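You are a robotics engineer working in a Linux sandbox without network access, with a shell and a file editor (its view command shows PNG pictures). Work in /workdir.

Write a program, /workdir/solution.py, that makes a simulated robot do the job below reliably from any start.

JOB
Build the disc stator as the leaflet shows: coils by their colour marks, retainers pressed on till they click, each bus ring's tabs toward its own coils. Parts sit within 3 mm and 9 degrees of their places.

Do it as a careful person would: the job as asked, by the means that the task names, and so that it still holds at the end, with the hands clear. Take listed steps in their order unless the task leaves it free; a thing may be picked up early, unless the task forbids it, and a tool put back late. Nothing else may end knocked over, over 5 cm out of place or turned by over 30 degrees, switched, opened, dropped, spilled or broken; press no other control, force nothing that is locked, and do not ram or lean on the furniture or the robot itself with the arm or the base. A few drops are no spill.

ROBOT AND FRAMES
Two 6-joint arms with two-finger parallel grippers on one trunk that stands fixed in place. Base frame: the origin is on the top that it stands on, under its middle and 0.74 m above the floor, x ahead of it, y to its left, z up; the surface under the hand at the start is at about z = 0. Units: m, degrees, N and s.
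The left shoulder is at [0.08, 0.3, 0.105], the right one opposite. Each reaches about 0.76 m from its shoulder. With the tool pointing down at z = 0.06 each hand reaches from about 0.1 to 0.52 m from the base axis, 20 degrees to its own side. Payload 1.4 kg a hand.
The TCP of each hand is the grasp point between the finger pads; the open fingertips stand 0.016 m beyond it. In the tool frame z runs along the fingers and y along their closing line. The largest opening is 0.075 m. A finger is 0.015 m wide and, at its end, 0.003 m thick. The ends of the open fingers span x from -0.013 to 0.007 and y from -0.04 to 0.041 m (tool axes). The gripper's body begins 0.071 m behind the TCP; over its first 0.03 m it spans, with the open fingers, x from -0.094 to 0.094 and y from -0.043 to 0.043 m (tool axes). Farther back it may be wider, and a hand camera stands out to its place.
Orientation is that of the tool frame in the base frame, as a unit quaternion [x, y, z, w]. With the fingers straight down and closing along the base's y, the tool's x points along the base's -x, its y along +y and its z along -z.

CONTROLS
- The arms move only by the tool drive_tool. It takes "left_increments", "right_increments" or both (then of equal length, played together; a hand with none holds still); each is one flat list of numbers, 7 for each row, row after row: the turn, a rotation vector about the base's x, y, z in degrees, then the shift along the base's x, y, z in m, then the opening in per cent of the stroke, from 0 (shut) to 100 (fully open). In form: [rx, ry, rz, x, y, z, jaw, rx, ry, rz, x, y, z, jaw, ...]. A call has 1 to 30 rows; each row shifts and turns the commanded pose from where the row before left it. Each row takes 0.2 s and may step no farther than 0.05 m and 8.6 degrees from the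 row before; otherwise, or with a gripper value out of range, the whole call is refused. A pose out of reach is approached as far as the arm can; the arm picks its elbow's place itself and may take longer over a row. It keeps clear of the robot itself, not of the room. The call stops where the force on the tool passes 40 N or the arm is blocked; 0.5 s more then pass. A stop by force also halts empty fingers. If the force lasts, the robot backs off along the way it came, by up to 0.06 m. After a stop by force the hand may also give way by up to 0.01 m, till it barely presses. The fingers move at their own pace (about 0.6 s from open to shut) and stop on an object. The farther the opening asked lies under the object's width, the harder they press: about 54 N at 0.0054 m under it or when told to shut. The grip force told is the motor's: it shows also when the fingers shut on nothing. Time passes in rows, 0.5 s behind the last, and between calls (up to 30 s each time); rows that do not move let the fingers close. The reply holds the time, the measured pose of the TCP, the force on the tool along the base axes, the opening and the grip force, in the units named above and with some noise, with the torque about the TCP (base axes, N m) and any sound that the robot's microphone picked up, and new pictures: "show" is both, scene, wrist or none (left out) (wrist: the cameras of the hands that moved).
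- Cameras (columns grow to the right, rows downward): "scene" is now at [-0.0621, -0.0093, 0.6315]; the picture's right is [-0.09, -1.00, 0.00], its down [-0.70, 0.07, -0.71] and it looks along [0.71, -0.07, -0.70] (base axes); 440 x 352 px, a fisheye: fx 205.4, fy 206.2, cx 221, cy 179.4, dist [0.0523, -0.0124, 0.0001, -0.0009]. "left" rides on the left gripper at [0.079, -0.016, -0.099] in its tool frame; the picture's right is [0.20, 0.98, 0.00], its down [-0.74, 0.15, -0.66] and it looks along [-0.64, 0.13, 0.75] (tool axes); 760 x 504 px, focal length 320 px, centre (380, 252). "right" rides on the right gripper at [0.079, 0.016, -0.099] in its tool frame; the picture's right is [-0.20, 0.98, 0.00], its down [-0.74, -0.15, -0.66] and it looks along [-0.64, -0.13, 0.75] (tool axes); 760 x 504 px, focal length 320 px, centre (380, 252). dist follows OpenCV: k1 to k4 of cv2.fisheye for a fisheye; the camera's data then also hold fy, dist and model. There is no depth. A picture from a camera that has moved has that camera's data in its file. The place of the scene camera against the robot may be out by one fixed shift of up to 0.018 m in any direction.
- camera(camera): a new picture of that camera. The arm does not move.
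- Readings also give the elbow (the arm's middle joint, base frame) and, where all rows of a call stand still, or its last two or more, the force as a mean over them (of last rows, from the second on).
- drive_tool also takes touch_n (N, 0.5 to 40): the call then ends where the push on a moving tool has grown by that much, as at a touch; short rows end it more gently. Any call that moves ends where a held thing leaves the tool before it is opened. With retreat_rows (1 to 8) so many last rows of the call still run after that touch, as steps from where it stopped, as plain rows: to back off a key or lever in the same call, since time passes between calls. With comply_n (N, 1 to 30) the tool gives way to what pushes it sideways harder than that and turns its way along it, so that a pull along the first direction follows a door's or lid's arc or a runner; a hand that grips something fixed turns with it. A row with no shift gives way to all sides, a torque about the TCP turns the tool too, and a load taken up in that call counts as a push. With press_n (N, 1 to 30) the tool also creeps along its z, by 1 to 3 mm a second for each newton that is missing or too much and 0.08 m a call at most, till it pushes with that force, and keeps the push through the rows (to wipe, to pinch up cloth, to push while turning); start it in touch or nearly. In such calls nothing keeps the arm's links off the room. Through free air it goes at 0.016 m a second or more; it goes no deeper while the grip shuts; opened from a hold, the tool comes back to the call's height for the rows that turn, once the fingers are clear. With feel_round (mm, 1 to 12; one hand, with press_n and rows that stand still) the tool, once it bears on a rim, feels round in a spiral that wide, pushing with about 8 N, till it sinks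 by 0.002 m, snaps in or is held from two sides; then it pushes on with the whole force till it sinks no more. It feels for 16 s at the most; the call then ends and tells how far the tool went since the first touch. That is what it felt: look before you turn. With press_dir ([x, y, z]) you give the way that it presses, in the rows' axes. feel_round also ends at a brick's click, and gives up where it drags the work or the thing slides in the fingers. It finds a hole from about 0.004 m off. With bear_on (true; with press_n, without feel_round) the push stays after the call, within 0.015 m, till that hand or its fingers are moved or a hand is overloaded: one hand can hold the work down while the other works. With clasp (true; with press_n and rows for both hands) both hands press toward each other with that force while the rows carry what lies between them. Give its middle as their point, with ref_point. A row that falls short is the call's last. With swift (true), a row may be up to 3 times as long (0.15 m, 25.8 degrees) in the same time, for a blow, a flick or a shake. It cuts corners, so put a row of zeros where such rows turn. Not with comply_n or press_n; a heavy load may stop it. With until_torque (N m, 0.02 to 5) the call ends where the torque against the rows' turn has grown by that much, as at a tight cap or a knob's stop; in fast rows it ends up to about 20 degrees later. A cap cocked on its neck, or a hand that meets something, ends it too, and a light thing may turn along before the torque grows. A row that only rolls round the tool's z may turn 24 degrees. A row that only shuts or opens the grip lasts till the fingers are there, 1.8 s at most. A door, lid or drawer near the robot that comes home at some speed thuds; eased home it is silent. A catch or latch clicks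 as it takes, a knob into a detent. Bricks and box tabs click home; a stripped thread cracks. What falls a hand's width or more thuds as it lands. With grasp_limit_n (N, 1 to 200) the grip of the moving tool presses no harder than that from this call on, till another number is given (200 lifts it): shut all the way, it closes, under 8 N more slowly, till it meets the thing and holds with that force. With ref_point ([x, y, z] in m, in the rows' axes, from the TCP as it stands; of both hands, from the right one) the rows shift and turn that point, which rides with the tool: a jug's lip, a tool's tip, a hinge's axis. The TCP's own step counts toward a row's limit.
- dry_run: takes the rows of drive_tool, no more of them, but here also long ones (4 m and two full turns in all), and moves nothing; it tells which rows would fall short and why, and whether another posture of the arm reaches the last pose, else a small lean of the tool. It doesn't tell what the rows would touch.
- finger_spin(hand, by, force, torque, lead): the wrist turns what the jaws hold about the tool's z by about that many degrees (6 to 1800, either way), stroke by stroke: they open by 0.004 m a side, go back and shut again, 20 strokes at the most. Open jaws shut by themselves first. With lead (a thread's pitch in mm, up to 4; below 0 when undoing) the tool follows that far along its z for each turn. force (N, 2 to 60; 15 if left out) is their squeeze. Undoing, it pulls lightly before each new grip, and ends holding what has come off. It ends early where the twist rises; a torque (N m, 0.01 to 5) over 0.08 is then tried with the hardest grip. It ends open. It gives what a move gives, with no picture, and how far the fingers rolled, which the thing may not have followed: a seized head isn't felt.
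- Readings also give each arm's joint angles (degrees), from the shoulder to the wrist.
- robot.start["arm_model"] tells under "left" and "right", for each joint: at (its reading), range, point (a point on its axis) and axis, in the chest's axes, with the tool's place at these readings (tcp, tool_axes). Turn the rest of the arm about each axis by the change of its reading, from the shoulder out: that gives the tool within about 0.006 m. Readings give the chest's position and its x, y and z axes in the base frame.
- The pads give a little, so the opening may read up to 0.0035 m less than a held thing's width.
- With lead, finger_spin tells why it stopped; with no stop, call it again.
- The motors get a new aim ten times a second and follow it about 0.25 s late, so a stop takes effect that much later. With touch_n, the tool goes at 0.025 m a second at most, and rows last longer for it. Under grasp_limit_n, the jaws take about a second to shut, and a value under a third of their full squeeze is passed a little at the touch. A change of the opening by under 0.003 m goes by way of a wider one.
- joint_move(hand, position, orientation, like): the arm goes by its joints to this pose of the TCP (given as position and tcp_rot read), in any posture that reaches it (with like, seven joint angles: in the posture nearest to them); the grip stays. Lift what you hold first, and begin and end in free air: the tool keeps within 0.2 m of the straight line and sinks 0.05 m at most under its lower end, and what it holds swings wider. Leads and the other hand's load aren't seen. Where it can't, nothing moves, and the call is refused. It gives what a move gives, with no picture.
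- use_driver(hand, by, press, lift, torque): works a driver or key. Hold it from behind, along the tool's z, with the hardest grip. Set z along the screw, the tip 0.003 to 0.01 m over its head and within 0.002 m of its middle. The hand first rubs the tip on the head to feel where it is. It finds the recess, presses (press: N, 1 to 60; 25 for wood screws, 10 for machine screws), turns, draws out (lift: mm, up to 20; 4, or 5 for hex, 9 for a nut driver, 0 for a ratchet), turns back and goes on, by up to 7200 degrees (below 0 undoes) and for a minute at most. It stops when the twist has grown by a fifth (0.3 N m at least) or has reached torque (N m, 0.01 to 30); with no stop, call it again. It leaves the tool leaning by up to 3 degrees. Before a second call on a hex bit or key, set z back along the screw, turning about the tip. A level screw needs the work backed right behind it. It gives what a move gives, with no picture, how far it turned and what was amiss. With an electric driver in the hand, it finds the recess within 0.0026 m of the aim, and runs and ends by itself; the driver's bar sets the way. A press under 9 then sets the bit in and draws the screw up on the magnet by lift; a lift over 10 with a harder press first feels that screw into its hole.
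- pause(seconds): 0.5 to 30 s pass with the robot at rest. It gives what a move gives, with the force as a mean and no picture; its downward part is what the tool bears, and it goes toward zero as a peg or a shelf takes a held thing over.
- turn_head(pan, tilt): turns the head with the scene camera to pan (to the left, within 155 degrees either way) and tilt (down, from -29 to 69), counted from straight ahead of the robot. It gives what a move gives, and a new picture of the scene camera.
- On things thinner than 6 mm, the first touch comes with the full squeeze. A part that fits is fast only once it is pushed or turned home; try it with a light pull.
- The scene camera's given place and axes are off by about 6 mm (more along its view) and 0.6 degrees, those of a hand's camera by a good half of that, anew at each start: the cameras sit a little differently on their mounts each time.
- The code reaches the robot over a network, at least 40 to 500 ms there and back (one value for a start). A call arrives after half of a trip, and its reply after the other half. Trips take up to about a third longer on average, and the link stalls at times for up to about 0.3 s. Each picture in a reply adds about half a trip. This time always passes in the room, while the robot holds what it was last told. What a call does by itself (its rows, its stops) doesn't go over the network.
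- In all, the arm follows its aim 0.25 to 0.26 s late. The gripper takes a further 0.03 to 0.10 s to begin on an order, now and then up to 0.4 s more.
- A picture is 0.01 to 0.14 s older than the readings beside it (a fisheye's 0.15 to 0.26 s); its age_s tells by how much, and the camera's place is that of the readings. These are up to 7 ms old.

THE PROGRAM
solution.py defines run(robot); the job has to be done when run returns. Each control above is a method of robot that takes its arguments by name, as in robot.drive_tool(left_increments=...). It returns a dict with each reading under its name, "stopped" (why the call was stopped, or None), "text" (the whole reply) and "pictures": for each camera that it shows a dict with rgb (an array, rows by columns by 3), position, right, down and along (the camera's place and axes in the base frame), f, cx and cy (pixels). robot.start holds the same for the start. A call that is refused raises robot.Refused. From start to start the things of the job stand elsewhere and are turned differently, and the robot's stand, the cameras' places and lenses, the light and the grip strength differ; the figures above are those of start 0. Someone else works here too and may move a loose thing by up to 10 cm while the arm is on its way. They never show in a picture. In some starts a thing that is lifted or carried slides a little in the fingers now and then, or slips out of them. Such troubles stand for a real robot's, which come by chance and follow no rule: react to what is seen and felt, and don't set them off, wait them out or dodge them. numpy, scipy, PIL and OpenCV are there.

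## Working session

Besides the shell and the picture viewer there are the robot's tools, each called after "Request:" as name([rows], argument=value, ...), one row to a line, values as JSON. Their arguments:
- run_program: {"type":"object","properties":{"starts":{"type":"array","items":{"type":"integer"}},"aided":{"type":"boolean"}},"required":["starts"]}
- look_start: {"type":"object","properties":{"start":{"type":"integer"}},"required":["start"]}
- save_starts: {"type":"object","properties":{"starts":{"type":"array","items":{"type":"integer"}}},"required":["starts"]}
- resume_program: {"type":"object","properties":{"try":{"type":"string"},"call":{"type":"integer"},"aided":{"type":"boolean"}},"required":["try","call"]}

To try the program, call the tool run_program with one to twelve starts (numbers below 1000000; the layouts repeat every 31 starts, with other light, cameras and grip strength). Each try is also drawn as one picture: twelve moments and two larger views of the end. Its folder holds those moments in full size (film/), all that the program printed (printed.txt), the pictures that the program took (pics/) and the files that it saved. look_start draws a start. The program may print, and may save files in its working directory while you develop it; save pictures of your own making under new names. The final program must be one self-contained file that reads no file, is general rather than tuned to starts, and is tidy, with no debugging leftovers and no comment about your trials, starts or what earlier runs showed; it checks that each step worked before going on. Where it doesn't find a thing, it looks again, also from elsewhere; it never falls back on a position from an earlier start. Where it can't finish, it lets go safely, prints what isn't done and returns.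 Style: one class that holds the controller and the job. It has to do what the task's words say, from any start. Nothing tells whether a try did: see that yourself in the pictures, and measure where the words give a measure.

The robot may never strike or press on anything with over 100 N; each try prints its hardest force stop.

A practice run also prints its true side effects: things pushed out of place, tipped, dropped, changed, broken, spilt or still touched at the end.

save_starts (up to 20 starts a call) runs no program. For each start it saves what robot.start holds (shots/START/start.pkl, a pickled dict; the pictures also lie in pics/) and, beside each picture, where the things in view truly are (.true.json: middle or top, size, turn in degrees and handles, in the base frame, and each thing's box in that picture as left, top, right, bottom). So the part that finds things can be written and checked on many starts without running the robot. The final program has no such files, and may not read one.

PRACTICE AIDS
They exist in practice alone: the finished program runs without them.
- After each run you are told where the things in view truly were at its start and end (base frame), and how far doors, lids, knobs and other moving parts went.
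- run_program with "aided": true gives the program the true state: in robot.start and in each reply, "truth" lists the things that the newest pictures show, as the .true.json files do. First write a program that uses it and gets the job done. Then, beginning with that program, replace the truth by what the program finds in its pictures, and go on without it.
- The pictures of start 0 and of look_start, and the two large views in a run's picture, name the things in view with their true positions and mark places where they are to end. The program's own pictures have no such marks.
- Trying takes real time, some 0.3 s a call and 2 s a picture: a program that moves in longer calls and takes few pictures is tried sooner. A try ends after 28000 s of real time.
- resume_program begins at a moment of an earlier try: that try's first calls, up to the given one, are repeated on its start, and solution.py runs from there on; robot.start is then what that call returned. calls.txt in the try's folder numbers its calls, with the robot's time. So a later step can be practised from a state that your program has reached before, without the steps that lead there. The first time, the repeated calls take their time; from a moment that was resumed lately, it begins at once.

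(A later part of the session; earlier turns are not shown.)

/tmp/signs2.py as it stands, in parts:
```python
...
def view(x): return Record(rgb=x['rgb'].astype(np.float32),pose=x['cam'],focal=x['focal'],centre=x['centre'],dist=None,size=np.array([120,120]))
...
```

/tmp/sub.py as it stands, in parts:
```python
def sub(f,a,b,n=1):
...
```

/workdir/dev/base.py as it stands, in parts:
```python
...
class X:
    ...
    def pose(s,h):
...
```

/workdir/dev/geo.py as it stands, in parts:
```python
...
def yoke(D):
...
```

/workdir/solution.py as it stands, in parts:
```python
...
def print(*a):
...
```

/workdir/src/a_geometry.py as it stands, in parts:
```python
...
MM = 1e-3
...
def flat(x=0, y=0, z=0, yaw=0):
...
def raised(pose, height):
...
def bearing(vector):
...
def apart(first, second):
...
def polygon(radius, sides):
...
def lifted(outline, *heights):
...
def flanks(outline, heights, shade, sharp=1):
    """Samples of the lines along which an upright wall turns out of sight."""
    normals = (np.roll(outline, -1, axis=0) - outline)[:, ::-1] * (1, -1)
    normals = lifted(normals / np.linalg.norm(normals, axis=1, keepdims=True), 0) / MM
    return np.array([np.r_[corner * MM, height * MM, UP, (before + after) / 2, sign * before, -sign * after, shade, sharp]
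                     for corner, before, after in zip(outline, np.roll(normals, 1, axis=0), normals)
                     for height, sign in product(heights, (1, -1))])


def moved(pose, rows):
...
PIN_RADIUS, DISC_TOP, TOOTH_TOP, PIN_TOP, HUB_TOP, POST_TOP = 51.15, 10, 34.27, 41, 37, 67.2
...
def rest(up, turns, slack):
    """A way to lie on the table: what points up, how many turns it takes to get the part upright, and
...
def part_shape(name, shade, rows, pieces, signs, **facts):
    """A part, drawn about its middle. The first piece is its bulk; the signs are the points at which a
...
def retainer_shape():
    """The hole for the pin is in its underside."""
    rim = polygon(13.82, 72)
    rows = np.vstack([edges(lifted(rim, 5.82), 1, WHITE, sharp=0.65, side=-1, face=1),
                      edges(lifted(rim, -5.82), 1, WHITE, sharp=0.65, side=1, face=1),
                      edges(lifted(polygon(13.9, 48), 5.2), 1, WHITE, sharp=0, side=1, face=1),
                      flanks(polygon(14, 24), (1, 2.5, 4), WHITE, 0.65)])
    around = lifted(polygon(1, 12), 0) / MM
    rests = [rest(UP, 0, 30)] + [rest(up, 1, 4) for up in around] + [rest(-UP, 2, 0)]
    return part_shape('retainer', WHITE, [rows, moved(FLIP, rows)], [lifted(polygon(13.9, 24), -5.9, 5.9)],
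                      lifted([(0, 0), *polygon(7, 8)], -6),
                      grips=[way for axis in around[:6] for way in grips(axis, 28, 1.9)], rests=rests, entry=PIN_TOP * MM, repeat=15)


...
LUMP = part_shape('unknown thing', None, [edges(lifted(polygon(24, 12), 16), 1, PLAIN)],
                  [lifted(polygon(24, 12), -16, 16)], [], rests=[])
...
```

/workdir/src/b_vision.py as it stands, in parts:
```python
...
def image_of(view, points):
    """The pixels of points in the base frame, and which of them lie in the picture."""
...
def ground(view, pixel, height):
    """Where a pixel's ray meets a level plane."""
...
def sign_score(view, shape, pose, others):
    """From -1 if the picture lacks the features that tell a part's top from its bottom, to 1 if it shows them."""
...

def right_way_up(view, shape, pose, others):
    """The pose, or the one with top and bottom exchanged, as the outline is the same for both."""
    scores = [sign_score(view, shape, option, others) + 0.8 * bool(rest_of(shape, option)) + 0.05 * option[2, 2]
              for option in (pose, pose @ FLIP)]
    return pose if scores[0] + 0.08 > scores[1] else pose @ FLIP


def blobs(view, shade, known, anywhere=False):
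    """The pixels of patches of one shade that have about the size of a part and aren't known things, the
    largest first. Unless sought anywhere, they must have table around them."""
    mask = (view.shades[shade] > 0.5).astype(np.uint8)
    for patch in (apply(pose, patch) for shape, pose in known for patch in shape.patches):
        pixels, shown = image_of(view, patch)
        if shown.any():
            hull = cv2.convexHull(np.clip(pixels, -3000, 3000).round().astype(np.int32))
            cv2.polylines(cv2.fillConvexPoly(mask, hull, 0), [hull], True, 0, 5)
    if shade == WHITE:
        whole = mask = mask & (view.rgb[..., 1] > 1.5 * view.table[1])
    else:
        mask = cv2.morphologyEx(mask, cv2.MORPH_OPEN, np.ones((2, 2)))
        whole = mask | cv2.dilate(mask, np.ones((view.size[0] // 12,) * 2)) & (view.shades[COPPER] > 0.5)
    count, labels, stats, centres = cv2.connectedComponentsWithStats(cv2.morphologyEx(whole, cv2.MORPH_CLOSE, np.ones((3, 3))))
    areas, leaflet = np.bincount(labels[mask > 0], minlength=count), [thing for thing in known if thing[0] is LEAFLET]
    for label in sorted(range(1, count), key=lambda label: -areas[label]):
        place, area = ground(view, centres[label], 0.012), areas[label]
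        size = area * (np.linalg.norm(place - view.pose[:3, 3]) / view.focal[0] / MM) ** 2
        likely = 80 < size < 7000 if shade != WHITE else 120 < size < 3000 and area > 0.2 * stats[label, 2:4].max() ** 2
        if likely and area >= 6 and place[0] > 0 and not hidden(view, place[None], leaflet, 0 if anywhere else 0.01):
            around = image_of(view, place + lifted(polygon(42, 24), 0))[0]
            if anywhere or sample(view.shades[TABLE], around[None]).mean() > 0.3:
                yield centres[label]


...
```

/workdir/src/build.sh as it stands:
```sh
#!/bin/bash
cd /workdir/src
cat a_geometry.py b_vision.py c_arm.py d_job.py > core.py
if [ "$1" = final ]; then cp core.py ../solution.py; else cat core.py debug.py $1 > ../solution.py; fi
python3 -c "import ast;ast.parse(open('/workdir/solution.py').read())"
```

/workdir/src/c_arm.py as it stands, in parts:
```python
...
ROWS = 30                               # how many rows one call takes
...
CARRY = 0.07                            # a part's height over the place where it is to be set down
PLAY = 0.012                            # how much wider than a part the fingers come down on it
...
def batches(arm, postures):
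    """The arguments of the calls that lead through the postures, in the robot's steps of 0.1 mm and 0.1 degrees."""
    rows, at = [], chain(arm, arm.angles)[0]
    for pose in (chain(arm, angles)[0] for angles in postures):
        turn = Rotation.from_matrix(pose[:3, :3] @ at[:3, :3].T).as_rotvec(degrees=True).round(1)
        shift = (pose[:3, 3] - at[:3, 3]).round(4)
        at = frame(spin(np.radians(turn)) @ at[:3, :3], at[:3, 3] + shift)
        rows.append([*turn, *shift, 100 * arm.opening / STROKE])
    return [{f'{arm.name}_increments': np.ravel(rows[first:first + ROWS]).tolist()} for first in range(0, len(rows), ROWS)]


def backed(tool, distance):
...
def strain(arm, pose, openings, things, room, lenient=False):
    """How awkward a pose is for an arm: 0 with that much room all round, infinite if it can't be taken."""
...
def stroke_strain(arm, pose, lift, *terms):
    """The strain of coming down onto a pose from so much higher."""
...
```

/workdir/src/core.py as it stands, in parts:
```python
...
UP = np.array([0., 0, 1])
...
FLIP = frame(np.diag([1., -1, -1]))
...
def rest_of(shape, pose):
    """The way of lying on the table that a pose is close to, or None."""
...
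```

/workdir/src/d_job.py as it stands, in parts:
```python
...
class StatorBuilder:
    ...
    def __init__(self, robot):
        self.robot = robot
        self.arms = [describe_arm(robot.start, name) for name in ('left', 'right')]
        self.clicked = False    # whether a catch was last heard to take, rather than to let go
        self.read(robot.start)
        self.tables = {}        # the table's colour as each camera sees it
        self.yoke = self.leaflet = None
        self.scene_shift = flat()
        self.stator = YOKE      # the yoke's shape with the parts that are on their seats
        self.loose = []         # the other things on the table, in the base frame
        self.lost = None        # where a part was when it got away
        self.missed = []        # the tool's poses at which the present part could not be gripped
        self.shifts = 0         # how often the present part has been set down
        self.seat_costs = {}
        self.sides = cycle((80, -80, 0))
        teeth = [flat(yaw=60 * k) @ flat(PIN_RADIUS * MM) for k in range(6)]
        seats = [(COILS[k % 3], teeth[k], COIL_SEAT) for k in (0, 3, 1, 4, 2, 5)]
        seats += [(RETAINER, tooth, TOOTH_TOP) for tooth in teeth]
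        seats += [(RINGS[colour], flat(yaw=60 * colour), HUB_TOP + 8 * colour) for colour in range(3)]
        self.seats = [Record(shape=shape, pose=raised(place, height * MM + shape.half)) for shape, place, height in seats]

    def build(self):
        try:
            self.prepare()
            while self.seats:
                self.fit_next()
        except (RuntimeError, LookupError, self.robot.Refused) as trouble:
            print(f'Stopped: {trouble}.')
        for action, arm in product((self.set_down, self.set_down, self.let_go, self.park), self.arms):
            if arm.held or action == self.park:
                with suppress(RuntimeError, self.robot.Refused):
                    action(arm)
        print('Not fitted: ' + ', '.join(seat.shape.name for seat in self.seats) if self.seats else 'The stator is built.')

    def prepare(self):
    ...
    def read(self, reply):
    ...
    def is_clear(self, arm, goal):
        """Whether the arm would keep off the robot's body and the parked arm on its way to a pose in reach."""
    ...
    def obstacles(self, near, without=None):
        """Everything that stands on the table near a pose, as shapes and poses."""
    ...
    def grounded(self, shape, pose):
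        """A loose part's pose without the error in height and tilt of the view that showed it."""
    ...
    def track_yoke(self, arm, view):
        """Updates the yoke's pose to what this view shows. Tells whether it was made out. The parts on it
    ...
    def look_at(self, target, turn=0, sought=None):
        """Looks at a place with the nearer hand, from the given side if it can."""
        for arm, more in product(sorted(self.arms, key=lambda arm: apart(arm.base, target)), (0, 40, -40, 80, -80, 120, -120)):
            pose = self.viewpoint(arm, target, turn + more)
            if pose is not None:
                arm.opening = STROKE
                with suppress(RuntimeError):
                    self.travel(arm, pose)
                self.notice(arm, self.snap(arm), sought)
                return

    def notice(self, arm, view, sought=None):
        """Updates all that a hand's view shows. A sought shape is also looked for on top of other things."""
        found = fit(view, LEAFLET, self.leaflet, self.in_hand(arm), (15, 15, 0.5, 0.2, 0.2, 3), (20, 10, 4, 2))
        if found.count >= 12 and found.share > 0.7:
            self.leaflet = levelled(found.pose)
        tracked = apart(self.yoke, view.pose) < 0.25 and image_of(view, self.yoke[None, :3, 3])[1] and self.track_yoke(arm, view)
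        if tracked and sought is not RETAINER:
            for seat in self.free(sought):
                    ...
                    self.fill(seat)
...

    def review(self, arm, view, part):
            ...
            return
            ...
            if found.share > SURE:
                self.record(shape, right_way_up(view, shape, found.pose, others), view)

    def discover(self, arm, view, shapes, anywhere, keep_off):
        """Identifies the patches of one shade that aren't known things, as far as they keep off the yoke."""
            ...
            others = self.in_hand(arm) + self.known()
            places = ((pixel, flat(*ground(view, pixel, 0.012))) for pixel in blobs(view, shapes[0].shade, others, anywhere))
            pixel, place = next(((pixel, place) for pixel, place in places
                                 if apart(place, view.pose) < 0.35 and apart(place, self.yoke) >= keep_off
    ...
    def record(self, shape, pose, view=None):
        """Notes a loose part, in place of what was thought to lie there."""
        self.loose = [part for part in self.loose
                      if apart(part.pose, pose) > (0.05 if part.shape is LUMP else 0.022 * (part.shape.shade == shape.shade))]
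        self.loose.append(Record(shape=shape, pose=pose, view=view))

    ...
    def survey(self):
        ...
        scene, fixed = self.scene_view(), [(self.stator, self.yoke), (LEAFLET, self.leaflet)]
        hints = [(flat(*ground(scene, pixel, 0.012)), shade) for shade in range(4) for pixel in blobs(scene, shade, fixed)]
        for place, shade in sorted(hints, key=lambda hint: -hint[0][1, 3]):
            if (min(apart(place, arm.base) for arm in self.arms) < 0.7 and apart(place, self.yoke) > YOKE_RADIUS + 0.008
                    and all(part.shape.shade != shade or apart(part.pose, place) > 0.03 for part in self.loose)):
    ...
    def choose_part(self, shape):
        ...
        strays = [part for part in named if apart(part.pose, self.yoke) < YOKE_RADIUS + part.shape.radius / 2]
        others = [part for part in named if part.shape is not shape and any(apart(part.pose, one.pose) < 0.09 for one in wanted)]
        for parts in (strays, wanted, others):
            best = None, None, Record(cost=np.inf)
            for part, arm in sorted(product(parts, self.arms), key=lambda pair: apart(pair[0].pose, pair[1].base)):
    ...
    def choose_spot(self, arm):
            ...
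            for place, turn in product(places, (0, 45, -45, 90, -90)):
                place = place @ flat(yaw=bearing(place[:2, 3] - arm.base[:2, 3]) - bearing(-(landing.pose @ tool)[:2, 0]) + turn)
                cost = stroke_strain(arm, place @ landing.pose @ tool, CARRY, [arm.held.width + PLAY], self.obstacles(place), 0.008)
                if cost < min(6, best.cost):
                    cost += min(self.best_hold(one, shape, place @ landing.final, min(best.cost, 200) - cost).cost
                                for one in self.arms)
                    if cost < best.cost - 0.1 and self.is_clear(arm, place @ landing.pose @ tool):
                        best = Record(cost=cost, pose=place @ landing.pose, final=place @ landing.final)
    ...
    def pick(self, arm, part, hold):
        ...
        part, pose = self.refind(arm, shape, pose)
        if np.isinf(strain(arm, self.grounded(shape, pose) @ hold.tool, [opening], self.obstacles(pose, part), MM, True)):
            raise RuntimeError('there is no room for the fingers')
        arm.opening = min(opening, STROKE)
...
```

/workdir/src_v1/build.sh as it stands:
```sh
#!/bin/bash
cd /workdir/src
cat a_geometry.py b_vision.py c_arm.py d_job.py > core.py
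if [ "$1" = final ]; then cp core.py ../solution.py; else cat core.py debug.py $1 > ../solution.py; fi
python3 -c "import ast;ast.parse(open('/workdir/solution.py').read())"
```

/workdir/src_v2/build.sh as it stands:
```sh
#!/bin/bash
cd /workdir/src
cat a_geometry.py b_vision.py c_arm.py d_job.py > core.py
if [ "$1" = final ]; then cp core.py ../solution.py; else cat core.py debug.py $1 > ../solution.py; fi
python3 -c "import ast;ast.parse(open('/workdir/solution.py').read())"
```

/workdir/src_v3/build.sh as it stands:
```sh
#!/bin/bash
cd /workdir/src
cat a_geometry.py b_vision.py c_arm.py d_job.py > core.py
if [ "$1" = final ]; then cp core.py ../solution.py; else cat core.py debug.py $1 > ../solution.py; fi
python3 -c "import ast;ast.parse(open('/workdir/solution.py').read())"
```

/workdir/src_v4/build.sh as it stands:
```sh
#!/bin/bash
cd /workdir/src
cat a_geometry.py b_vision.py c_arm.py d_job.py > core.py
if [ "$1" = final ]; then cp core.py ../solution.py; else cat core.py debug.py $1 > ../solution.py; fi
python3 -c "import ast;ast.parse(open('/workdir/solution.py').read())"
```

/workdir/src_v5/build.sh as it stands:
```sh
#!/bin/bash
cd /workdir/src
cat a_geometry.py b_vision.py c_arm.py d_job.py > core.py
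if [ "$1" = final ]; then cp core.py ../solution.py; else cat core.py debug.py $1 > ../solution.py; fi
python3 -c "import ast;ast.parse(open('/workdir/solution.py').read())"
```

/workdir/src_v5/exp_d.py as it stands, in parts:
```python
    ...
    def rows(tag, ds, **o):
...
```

```bash
cd /workdir/src; cp -r /workdir/src /workdir/src_v6; python3 - <<'E'
exec(open('/tmp/sub.py').read())
sub('b_vision.py', '''def right_way_up(view, shape, pose, others):
    """The pose, or the one with top and bottom exchanged, as the outline is the same for both."""
    scores = [sign_score(view, shape, option, others) + 0.8 * bool(rest_of(shape, option)) + 0.05 * option[2, 2]
              for option in (pose, pose @ FLIP)]
    return pose if scores[0] + 0.08 > scores[1] else pose @ FLIP
''', '''def right_way_up(view, shape, pose, others, top=UP):
    """The pose, or the one with top and bottom exchanged, as the outline is the same for both. Where the
    picture does not tell, the top points the way it was thought to."""
    return max(pose, pose @ FLIP, key=lambda option: sign_score(view, shape, option, others)
               + 0.8 * bool(rest_of(shape, option)) + 0.09 * option[:3, 2] @ top)
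''')
sub('d_job.py', "right_way_up(view, shape, found.pose, others), view)\n\n    def discover", "right_way_up(view, shape, found.pose, others, pose[:3, 2]), view)\n\n    def discover")
E
grep -n "pop" /workdir/runs/028_*/dbg.txt; ls /workdir/dev
```

```text
/workdir/runs/028_start23/dbg.txt:294:  #430 {} F [-1.2, 1.1, 0.6] z 0.0507 w 0.0338 heard: pop
X0.pkl
ba.py
ba2.py
ba3.py
base.py
fing.py
fing2.py
full.py
geo.py
kin.pkl
kin.py
kin2.py
lay.py
leaf.py
mont.py
near.py
p1.txt
p2.txt
plan.txt
reach.py
show.py
sweep.py
sweep2.py
t_body.py
t_body2.py
t_cam.py
t_col.py
t_comp.py
t_comp2.py
t_id.py
t_id2.py
t_plan.py
t_ret.py
t_route.py
t_scene.py
t_vis.py
v3.py
vis0.py
yk.pkl
yk.py
```

```bash
cd /workdir; sed -n 275,312p runs/028_start23/dbg.txt | cut -c1-220
```

```text
  #402 {'touch_n': 6} F [0.4, 0.1, 0.6] z 0.0527 w 0.0265 heard: snap | stopped in row 7 (left hand): TOUCH
  #405 CHECK 0.39 0.97 90 [ 0.02 -0.17  0.39  0.22 -0.77 -0.09] clicked
  #405 press home
    #408 {'touch_n': 8} F [0.0, -0.9, 1.9] z 0.0632 w 0.0001 stopped in row 7 (left hand): TOUCH
  #411 CHECK 0.21 0.98 91 [-0.1  -0.16  0.21 -0.15 -0.51  0.03] clicked
Fitted a retainer.
#412 t=601.7 choose left retainer [351.9  45.7   7.2   0.8   0.6] pitch 1 w 0.028 cost 0.7 cpu 0.4
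  #414 refind [352.7  46.4   6.9   0.8   0.9] tool [352.2  47.4  62.4  90.6 179.8] cpu 0.2
  #417 refind [352.7  45.8   6.3   0.7   1.2] tool [352.7  48.5  24.2  91.1 179. ] cpu 0.2
  #419 refind [352.2  45.8   6.6   1.    0.9] tool [353.1  46.9  19.4  90.8 179.1] cpu 0.3
  #422 held [ 0.16 -0.16  0.23 -0.31  0.01  0.  ] 0.96 66 w 0.0267 
#422 insert left seat [-25.6 -44.3  40.2 -45.    0. ] held [ -0.2   0.8  12.7  89.7 179.7]
  #424 held [ 0.05  0.01  0.09 -0.29 -0.1   0.01] 0.99 69 w 0.0267 
     #424 yoke [271.4 181.3   0.3  90.6   0. ] 0.74 391/1.00 53 ERR [-0.27  0.28 20.7  -0.58  0.53 -0.7 ]  cpu 0.1
  #426 held [-0.01  0.11  0.13 -0.11 -0.11 -0.  ] 0.90 63 w 0.0267 
     #426 yoke [271.1 180.7   0.6  90.5   0.1] 0.73 379/1.00 47 ERR [-0.07  0.72 10.28 -0.05 -0.07  0.27]  cpu 0.1
  #428 held [-0.01  0.02  0.05 -0.06 -0.07  0.  ] 0.96 67 w 0.0267 
     #428 yoke [271.3 181.6   0.6  90.6   0. ] 0.72 374/1.00 47 ERR [ 0.04  0.18 10.23 -0.16 -0.15  0.3 ]  cpu 0.1
  #429 {'touch_n': 6} F [-1.4, 0.9, -0.6] z 0.0509 w 0.0267 heard: snap | stopped in row 7 (left hand): TOUCH
  #430 {} F [-1.2, 1.1, 0.6] z 0.0507 w 0.0338 heard: pop
  #432 CHECK -0.50 0.97 88 [ 0.02 -0.07 -0.5  -0.18 -0.39  0.05] 
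  #432 press home
    #435 {'touch_n': 8} F [-1.1, 0.7, 0.4] z 0.0628 w 0.0 heard: snap | stopped in row 8 (left hand): TOUCH
  #438 CHECK -0.20 0.99 92 [ 0.09  0.02 -0.2   0.16 -0.41  0.04] clicked
Fitted a retainer.
#442 t=637.4 choose left retainer [434.4 -48.4   6.6   2.    0.7] pitch 24 w 0.028 cost 4.7 cpu 0.9
  #444 refind [431.3 -50.4   8.6   1.7   0.9] tool [433.9 -45.7  60.8  92.6 156.7] cpu 0.2
  #447 refind [431.9 -49.8   8.    1.8   1. ] tool [431.5 -48.1  27.7  91.6 155. ] cpu 0.2
  #449 refind [432.5 -48.9   8.    1.8   1. ] tool [432.  -48.   23.8  91.7 155.1] cpu 0.1
  #452 held [ 0.37 -0.07 -0.05  0.01  0.15 -0.02] 0.86 77 w 0.0267 
#452 insert left seat [ 25.6 -44.3  40.2  15.    0. ] held [ -0.4   0.8  14.9  89.9 155.9]
  #454 held [-0.03 -0.   -0.09 -0.04  0.04 -0.01] 0.92 83 w 0.0267 
     #454 yoke [272.1 180.9  -0.6  90.8   0. ] 0.83 372/0.91 29 ERR [ 2.08  1.94 20.14  0.08  0.49 -0.75]  cpu 0.1
  #456 held [ 0.01  0.01 -0.   -0.1  -0.02 -0.01] 0.87 78 w 0.0267 
     #456 yoke [271.4 179.6  -0.4  90.6   0.1] 0.77 344/0.81 25 ERR [ 0.94 -0.34  9.05  0.16 -0.07  0.39]  cpu 0.1
  #458 held [ 0.04 -0.09 -0.01 -0.05 -0.02 -0.01] 0.89 80 w 0.0267 
     #458 yoke [271.5 180.3  -0.3  90.7   0.1] 0.77 341/0.87 27 ERR [-0.91 -1.23 10.2  -0.1   0.06  0.35]  cpu 0.1
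  #460 held [-0.04  0.11 -0.01 -0.03 -0.18 -0.01] 0.84 76 w 0.0267 
```

```bash
cd /workdir/src; ./build.sh final; awk 'length > 120 {print FILENAME": "FNR": "length}' a_geometry.py b_vision.py c_arm.py d_job.py; python3 -m pyflakes ../solution.py 2>&1 | head; python3 - <<'E'
import ast,re,collections
src=open('/workdir/solution.py').read()
t=ast.parse(src)
names=[]
for n in ast.walk(t):
    if isinstance(n,ast.FunctionDef): names.append(n.name)
for n in t.body:
    if isinstance(n,ast.Assign):
        for x in ast.walk(n):
            if isinstance(x,ast.Name) and isinstance(x.ctx,ast.Store): names.append(x.id)
for nm in set(names):
    c=len(re.findall(r'\b'+nm+r'\b',src))
    if c<2: print('unused',nm)
# unused args / locals
for f in ast.walk(t):
    if isinstance(f,ast.FunctionDef):
        loads={x.id for x in ast.walk(f) if isinstance(x,ast.Name) and isinstance(x.ctx,ast.Load)}
        stores={x.id for x in ast.walk(f) if isinstance(x,ast.Name) and isinstance(x.ctx,ast.Store)}|{a.arg for a in f.args.args}
        u=stores-loads-{'_','self'}
        if u: print(f.name,u)
E
```

```text
a_geometry.py: 159: 122
a_geometry.py: 293: 133
b_vision.py: 234: 127
c_arm.py: 143: 123
d_job.py: 27: 122
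d_job.py: 40: 123
d_job.py: 317: 127
d_job.py: 331: 129
d_job.py: 364: 125
d_job.py: 380: 126
d_job.py: 391: 123
d_job.py: 474: 129
d_job.py: 501: 129
d_job.py: 502: 132
d_job.py: 535: 122
python3.13: No module named pyflakes
unused YELLOW
unused BLUE
unused RED
unused run
unused __init__
```

```bash
cd /workdir/src; python3 - <<'E'
exec(open('/tmp/sub.py').read())
sub('a_geometry.py', '''    return np.array([np.r_[corner * MM, height * MM, UP, (before + after) / 2, sign * before, -sign * after, shade, sharp]
''', '''    return np.array([np.r_[corner * MM, height * MM, UP, (before + after) / 2, sign * before, -sign * after,
                           shade, sharp]
''')
sub('a_geometry.py', '''    around = lifted(polygon(1, 12), 0) / MM
    rests = [rest(UP, 0, 30)] + [rest(up, 1, 4) for up in around] + [rest(-UP, 2, 0)]
    return part_shape('retainer', WHITE, [rows, moved(FLIP, rows)], [lifted(polygon(13.9, 24), -5.9, 5.9)],
                      lifted([(0, 0), *polygon(7, 8)], -6),
                      grips=[way for axis in around[:6] for way in grips(axis, 28, 1.9)], rests=rests, entry=PIN_TOP * MM, repeat=15)
''', '''    around = lifted(polygon(1, 12), 0) / MM
    ways = [way for axis in around[:6] for way in grips(axis, 28, 1.9)]
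    rests = [rest(UP, 0, 30)] + [rest(up, 1, 4) for up in around] + [rest(-UP, 2, 0)]
    return part_shape('retainer', WHITE, [rows, moved(FLIP, rows)], [lifted(polygon(13.9, 24), -5.9, 5.9)],
                      lifted([(0, 0), *polygon(7, 8)], -6), grips=ways, rests=rests, entry=PIN_TOP * MM, repeat=15)
''')
sub('b_vision.py', '''    count, labels, stats, centres = cv2.connectedComponentsWithStats(cv2.morphologyEx(whole, cv2.MORPH_CLOSE, np.ones((3, 3))))
''', '''    whole = cv2.morphologyEx(whole, cv2.MORPH_CLOSE, np.ones((3, 3)))
    count, labels, stats, centres = cv2.connectedComponentsWithStats(whole)
''')
sub('c_arm.py', '''    return [{f'{arm.name}_increments': np.ravel(rows[first:first + ROWS]).tolist()} for first in range(0, len(rows), ROWS)]
''', '''    return [{f'{arm.name}_increments': np.ravel(rows[first:first + ROWS]).tolist()}
            for first in range(0, len(rows), ROWS)]
''')
sub('d_job.py', '''        self.seats = [Record(shape=shape, pose=raised(place, height * MM + shape.half)) for shape, place, height in seats]
''', '''        self.seats = [Record(shape=shape, pose=raised(place, level * MM + shape.half)) for shape, place, level in seats]
''')
sub('d_job.py', '''        print('Not fitted: ' + ', '.join(seat.shape.name for seat in self.seats) if self.seats else 'The stator is built.')
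''', '''        missing = ', '.join(seat.shape.name for seat in self.seats)
        print(f'Not fitted: {missing}.' if missing else 'The stator is built.')
''')
sub('d_job.py', '''        for arm, more in product(sorted(self.arms, key=lambda arm: apart(arm.base, target)), (0, 40, -40, 80, -80, 120, -120)):
''', '''        arms = sorted(self.arms, key=lambda arm: apart(arm.base, target))
        for arm, more in product(arms, (0, 40, -40, 80, -80, 120, -120)):
''')
sub('d_job.py', '''        tracked = apart(self.yoke, view.pose) < 0.25 and image_of(view, self.yoke[None, :3, 3])[1] and self.track_yoke(arm, view)
''', '''        in_sight = apart(self.yoke, view.pose) < 0.25 and image_of(view, self.yoke[None, :3, 3])[1]
        tracked = in_sight and self.track_yoke(arm, view)
''')
sub('d_job.py', '''            places = ((pixel, flat(*ground(view, pixel, 0.012))) for pixel in blobs(view, shapes[0].shade, others, anywhere))
''', '''            pixels = blobs(view, shapes[0].shade, others, anywhere)
            places = ((pixel, flat(*ground(view, pixel, 0.012))) for pixel in pixels)
''')
sub('d_job.py', '''        self.loose = [part for part in self.loose
                      if apart(part.pose, pose) > (0.05 if part.shape is LUMP else 0.022 * (part.shape.shade == shape.shade))]
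''', '''        self.loose = [part for part in self.loose if apart(part.pose, pose)
                      > (0.05 if part.shape is LUMP else 0.022 * (part.shape.shade == shape.shade))]
''')
sub('d_job.py', '''        hints = [(flat(*ground(scene, pixel, 0.012)), shade) for shade in range(4) for pixel in blobs(scene, shade, fixed)]
''', '''        hints = [(flat(*ground(scene, pixel, 0.012)), shade)
                 for shade in (RED, YELLOW, BLUE, WHITE) for pixel in blobs(scene, shade, fixed)]
''')
sub('d_job.py', '''        others = [part for part in named if part.shape is not shape and any(apart(part.pose, one.pose) < 0.09 for one in wanted)]
''', '''        others = [part for part in named
                  if part.shape is not shape and any(apart(part.pose, one.pose) < 0.09 for one in wanted)]
''')
sub('d_job.py', '''                place = place @ flat(yaw=bearing(place[:2, 3] - arm.base[:2, 3]) - bearing(-(landing.pose @ tool)[:2, 0]) + turn)
                cost = stroke_strain(arm, place @ landing.pose @ tool, CARRY, [arm.held.width + PLAY], self.obstacles(place), 0.008)
''', '''                heading = bearing(place[:2, 3] - arm.base[:2, 3]) + turn
                place = place @ flat(yaw=heading - bearing(-(landing.pose @ tool)[:2, 0]))
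                goal = place @ landing.pose @ tool
                cost = stroke_strain(arm, goal, CARRY, [arm.held.width + PLAY], self.obstacles(place), 0.008)
''')
sub('d_job.py', "if cost < best.cost - 0.1 and self.is_clear(arm, place @ landing.pose @ tool):", "if cost < best.cost - 0.1 and self.is_clear(arm, goal):")
sub('d_job.py', '''        if np.isinf(strain(arm, self.grounded(shape, pose) @ hold.tool, [opening], self.obstacles(pose, part), MM, True)):
''', '''        things = self.obstacles(pose, part)
        if np.isinf(strain(arm, self.grounded(shape, pose) @ hold.tool, [opening], things, MM, True)):
''')
E
awk 'length > 120 {print FILENAME": "FNR": "length}' a_geometry.py b_vision.py c_arm.py d_job.py; ./build.sh exp_f.py
```

```text
(no output)
```

Request:
run_program(starts=[5,3], aided=true)

```text
start 5: the program ran to its end; ended at 1247 s after 868 calls; force stops 0; side effects: none; picture: runs/029_start5/film.png
truly, at the start (base frame, m): red coil middle [0.287, 0.267, 0.016], turned 101.0 degrees; yellow coil middle [0.165, 0.292, 0.016], turned -55.0 degrees; blue coil middle [0.4, 0.26, 0.016], turned 68.0 degrees; red coil middle [0.483, 0.348, 0.016], turned -85.0 degrees; yellow coil middle [0.42, 0.479, 0.016], turned 3.0 degrees; red bus ring middle [0.418, -0.234, 0.004], turned -8.0 degrees; yellow bus ring middle [0.374, -0.352, 0.004], turned 46.0 degrees; blue bus ring middle [0.197, -0.261, 0.004], turned -12.0 degrees; coil retainer middle [0.222, -0.133, 0.006], turned -179.0 degrees; coil retainer middle [0.164, -0.069, 0.006], turned -150.0 degrees; coil retainer middle [0.372, -0.077, 0.006], turned -155.0 degrees; coil retainer middle [0.327, -0.225, 0.006], turned -116.0 degrees; coil retainer middle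 [0.446, 0.044, 0.006], turned -85.0 degrees; coil retainer middle [0.502, -0.108, 0.006], turned -122.0 degrees; stator yoke middle [0.32, 0.08, 0.034], turned -90.0 degrees; leaflet middle [0.642, 0.182, 0.133], turned -94.0 degrees
truly, at the end (base frame, m): red coil middle [0.321, 0.029, 0.026], turned -90.0 degrees; yellow coil middle [0.364, 0.054, 0.026], turned -30.0 degrees; blue coil middle [0.277, 0.054, 0.026], turned -150.0 degrees; blue coil middle [0.364, 0.105, 0.026], turned 30.0 degrees; red coil middle [0.321, 0.131, 0.026], turned 90.0 degrees; yellow coil middle [0.276, 0.105, 0.026], turned 150.0 degrees; blue bus ring middle [0.32, 0.08, 0.057], turned 30.0 degrees; coil retainer middle [0.276, 0.055, 0.04], turned -82.0 degrees; coil retainer middle [0.364, 0.106, 0.04], turned -90.0 degrees; coil retainer middle [0.32, 0.029, 0.04], turned -8.0 degrees; coil retainer middle [0.364, 0.055, 0.04], turned 25.0 degrees; coil retainer middle [0.32, 0.131, 0.04], turned 124.0 degrees; coil retainer middle [0.276, 0.106, 0.04], turned -125.0 degrees; stator yoke middle [0.32, 0.08, 0.034], turned -90.0 degrees
#352 Planning afresh for a blue coil: the fingers do not get around it.
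#390 Planning afresh for a blue coil: it slipped out of the fingers.
#566 Planning afresh for a retainer: it slipped out of the fingers.
#577 Planning afresh for a retainer: it is no longer as it lay.
#633 Planning afresh for a retainer: it slipped out of the fingers.
#868 The stator is built.
#868 cpu 164 real 922

start 3: the program ran to its end; ended at 1392 s after 725 calls; force stops 0; side effects: none; picture: runs/029_start3/film.png
truly, at the start (base frame, m): red coil middle [0.313, 0.279, 0.016], turned 73.0 degrees; yellow coil middle [0.324, 0.415, 0.016], turned -52.0 degrees; blue coil middle [0.469, 0.191, 0.016], turned 92.0 degrees; red coil middle [0.446, 0.397, 0.016], turned 50.0 degrees; yellow coil middle [0.507, 0.471, 0.016], turned -116.0 degrees; red bus ring middle [0.394, -0.226, 0.004], turned -136.0 degrees; yellow bus ring middle [0.263, -0.39, 0.004], turned -26.0 degrees; blue bus ring middle [0.175, -0.23, 0.004], turned 97.0 degrees; coil retainer middle [0.18, -0.025, 0.006], turned 5.0 degrees; coil retainer middle [0.208, -0.14, 0.006], turned 127.0 degrees; coil retainer middle [0.249, -0.013, 0.006], turned -167.0 degrees; coil retainer middle [0.34, -0.07, 0.006], turned -123.0 degrees; coil retainer middle [0.396, -0.048, 0.006], turned 176.0 degrees; coil retainer middle [0.367, -0.152, 0.006], turned 95.0 degrees; stator yoke middle [0.32, 0.13, 0.034], turned -90.0 degrees; leaflet middle [0.645, 0.195, 0.133], turned -89.0 degrees
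truly, at the end (base frame, m): red coil middle [0.32, 0.181, 0.026], turned 90.0 degrees; yellow coil middle [0.276, 0.155, 0.026], turned 150.0 degrees; blue coil middle [0.275, 0.105, 0.026], turned -149.0 degrees; blue coil middle [0.364, 0.155, 0.026], turned 30.0 degrees; red coil middle [0.32, 0.079, 0.026], turned -89.0 degrees; yellow coil middle [0.364, 0.105, 0.026], turned -30.0 degrees; red bus ring middle [0.32, 0.13, 0.041], turned -90.0 degrees; yellow bus ring middle [0.32, 0.13, 0.049], turned -30.0 degrees; blue bus ring middle [0.32, 0.13, 0.057], turned -150.0 degrees; coil retainer middle [0.32, 0.181, 0.04], turned -167.0 degrees; coil retainer middle [0.32, 0.079, 0.04], turned -109.0 degrees; coil retainer middle [0.276, 0.156, 0.04], turned -115.0 degrees; coil retainer middle [0.364, 0.156, 0.04], turned -64.0 degrees; coil retainer middle [0.364, 0.105, 0.04], turned 176.0 degrees; coil retainer middle [0.276, 0.105, 0.04], turned -176.0 degrees; stator yoke middle [0.32, 0.13, 0.034], turned -90.0 degrees
#203 Planning afresh for a yellow coil: it slipped out of the fingers.
#288 Planning afresh for a blue coil: it slipped out of the fingers.
#302 Planning afresh for a blue coil: it slipped out of the fingers.
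#335 Planning afresh for a blue coil: it is no longer as it lay.
#579 Planning afresh for a retainer: it is no longer as it lay.
#725 The stator is built.
#725 cpu 123 real 889
```

```bash
cd /workdir; grep -n "choose\|afresh\|spot\|TUMBLED\|Fitted" runs/029_start5/dbg.txt | cut -c1-170 | sed -n 1,70p
```

```text
96:TUMBLED 
113:#162 t=251.8 choose left red coil [ 255.4  181.8   17.5 -126.9   10.3] pitch 9 w 0.033 cost 1.0 cpu 0.0
133:Fitted a red coil.
134:#186 t=287.6 choose left red coil [477.3 348.7  13.2 -84.4   0.4] pitch -0 w 0.033 cost 12.9 cpu 0.1
139:  spot [290.  460.   11.6  34.8   0. ] -> [290.  460.   11.6  34.8   0. ] pitch -0 cost 1.0 cpu 0.4
142:#205 t=314.8 choose left red coil [288.8 461.2  13.8  34.5   0.2] pitch -0 w 0.033 cost 1.0 cpu 0.0
159:Fitted a red coil.
160:#229 t=345.2 choose left yellow coil [412.7 482.8  14.8   3.6   0.9] pitch 1 w 0.033 cost 1.0 cpu 0.2
173:Fitted a yellow coil.
174:#248 t=373.4 choose left yellow coil [162.5 295.5  14.2 -54.2   0.6] pitch -38 w 0.033 cost 25.6 cpu 0.2
179:  spot [290.  460.   11.6  35.2   0. ] -> [290.  460.   11.6  35.2   0. ] pitch -38 cost 1.1 cpu 0.2
182:#267 t=404.1 choose left yellow coil [292.1 459.4  15.4  35.6   0.2] pitch 0 w 0.033 cost 1.0 cpu 0.0
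200:Fitted a yellow coil.
231:#314 t=464.9 choose left blue coil [398.9 263.   13.7  68.9   0.7] pitch -1 w 0.033 cost 1.0 cpu 0.5
247:Fitted a blue coil.
248:#337 t=490.6 choose left blue coil [153.6 372.4  14.2 -48.1   1. ] pitch 1 w 0.058 cost 18.0 cpu 0.2
262:Planning afresh for a blue coil: the fingers do not get around it.
271:#361 t=511.3 choose left blue coil [155.2 368.7  14.  -48.1   0.2] pitch -30 w 0.033 cost 22.6 cpu 0.5
276:  spot [290.  460.   11.6  35.2   0. ] -> [290.  460.   11.6  35.2   0. ] pitch -30 cost 1.0 cpu 0.1
280:#380 t=540.1 choose left blue coil [291.  459.5  14.9  35.8   0.1] pitch 0 w 0.033 cost 1.0 cpu 0.1
286:Planning afresh for a blue coil: it slipped out of the fingers.
290:#394 t=557.7 choose left blue coil [353.2 289.5  13.9 -41.5   0.8] pitch -0 w 0.033 cost 1.0 cpu 0.0
307:Fitted a blue coil.
340:#455 t=666.6 choose right retainer [ 161.4 -184.6    9.3    6.8    1.1] pitch 1 w 0.028 cost 1.9 cpu 1.0
355:Fitted a retainer.
356:#485 t=698.0 choose right retainer [377.4 -77.4   8.1   2.4   1.2] pitch -0 w 0.028 cost 1.9 cpu 1.7
372:Fitted a retainer.
373:#519 t=740.8 choose left retainer [449.   44.4   4.7  -0.4   0.5] pitch -0 w 0.028 cost 1.6 cpu 1.3
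390:Fitted a retainer.
391:#556 t=782.9 choose right retainer [ 505.5 -113.3    1.3   -3.3    1.6] pitch 13 w 0.028 cost 4.0 cpu 1.6
397:Planning afresh for a retainer: it slipped out of the fingers.
400:#575 t=813.6 choose right retainer [280.1  18.6  34.9 -24.4  81.7] pitch 40 w 0.028 cost 28.1 cpu 0.3
402:Planning afresh for a retainer: it is no longer as it lay.
405:#585 t=832.3 choose right retainer [375.7 -90.1   4.4   4.3   0.7] pitch 0 w 0.028 cost 2.2 cpu 1.4
422:Fitted a retainer.
423:#618 t=865.9 choose right retainer [ 442.7 -303.1   -0.5   -6.4  179.5] pitch 43 w 0.028 cost 67.3 cpu 1.0
430:  spot [140.  -20.    5.9 140.3 180. ] -> [140.  -20.    5.9 140.3 180. ] pitch 41 cost 67.3 cpu 34.7
432:Planning afresh for a retainer: it slipped out of the fingers.
435:#639 t=926.8 choose right retainer [180.9 -46.7  13.4  -9.5 178.8] pitch 44 w 0.028 cost 67.3 cpu 1.3
440:  spot [ 230.   -80.    14.3 -125.    94. ] -> [ 230.   -80.    13.9 -127.3   90. ] pitch -42 cost 31.5 cpu 8.3
444:#666 t=969.1 choose left retainer [ 234.6  -76.2   11.7 -128.5   89.9] pitch 43 w 0.028 cost 40.3 cpu 0.6
450:  spot [290.  460.    9.3  92.3  15. ] -> [290.  460.    5.9  93.1   0. ] pitch -32 cost 1.0 cpu 0.6
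454:#691 t=1009.0 choose left retainer [292.  460.1   9.9  93.7   0.4] pitch -0 w 0.028 cost 1.0 cpu 0.5
473:Fitted a retainer.
474:#722 t=1046.9 choose left retainer [  74.9 -106.4    5.    -5.3  178.7] pitch 44 w 0.028 cost 67.3 cpu 0.6
480:  spot [290.  460.   14.3  36.6  94. ] -> [290.  460.   13.9  34.3  90. ] pitch -43 cost 31.7 cpu 4.4
483:#746 t=1086.2 choose left retainer [291.  461.1  16.9  33.6  89.5] pitch -38 w 0.028 cost 40.2 cpu 0.2
488:  spot [290.  460.    9.3 -84.5  15. ] -> [290.  460.    5.9 -85.4   0. ] pitch 37 cost 1.0 cpu 0.5
492:#767 t=1122.6 choose left retainer [292.7 465.    6.  -85.5   0.8] pitch 0 w 0.028 cost 1.0 cpu 0.1
513:Fitted a retainer.
514:#803 t=1162.1 choose right red bus ring [ 414.7 -235.1    2.8  173.7    1. ] pitch 24 w 0.044 cost 5.4 cpu 0.2
535:Fitted a red bus ring.
536:#830 t=1194.7 choose right yellow bus ring [ 368.3 -352.4    3.6   43.4    0.4] pitch -0 w 0.044 cost 7.9 cpu 0.3
549:Fitted a yellow bus ring.
550:#850 t=1219.3 choose right blue bus ring [ 204.2 -268.7    7.9  170.8    0.6] pitch 11 w 0.044 cost 8.5 cpu 0.4
563:Fitted a blue bus ring.
```

View /workdir/runs/029_start5/film.png

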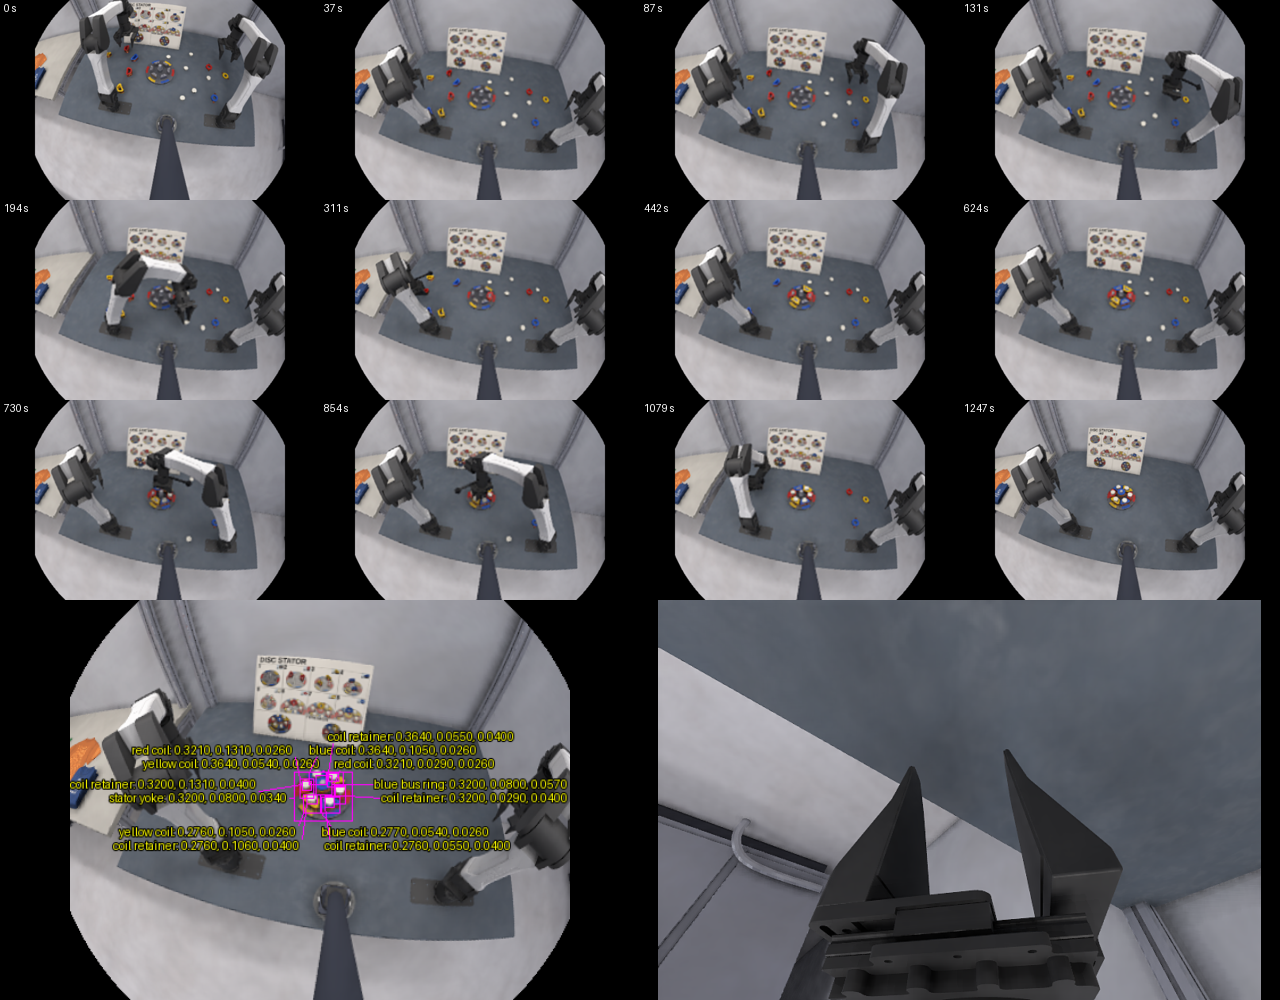

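```bash
cd /workdir/src; ./build.sh final; cp ../solution.py /workdir/dev/final_v7.py; grep -n "debug\|dbg\|open(" ../solution.py; md5sum ../solution.py
```

```text
a6714f0a11c73da811cad4cbf90176b3  ../solution.py
```

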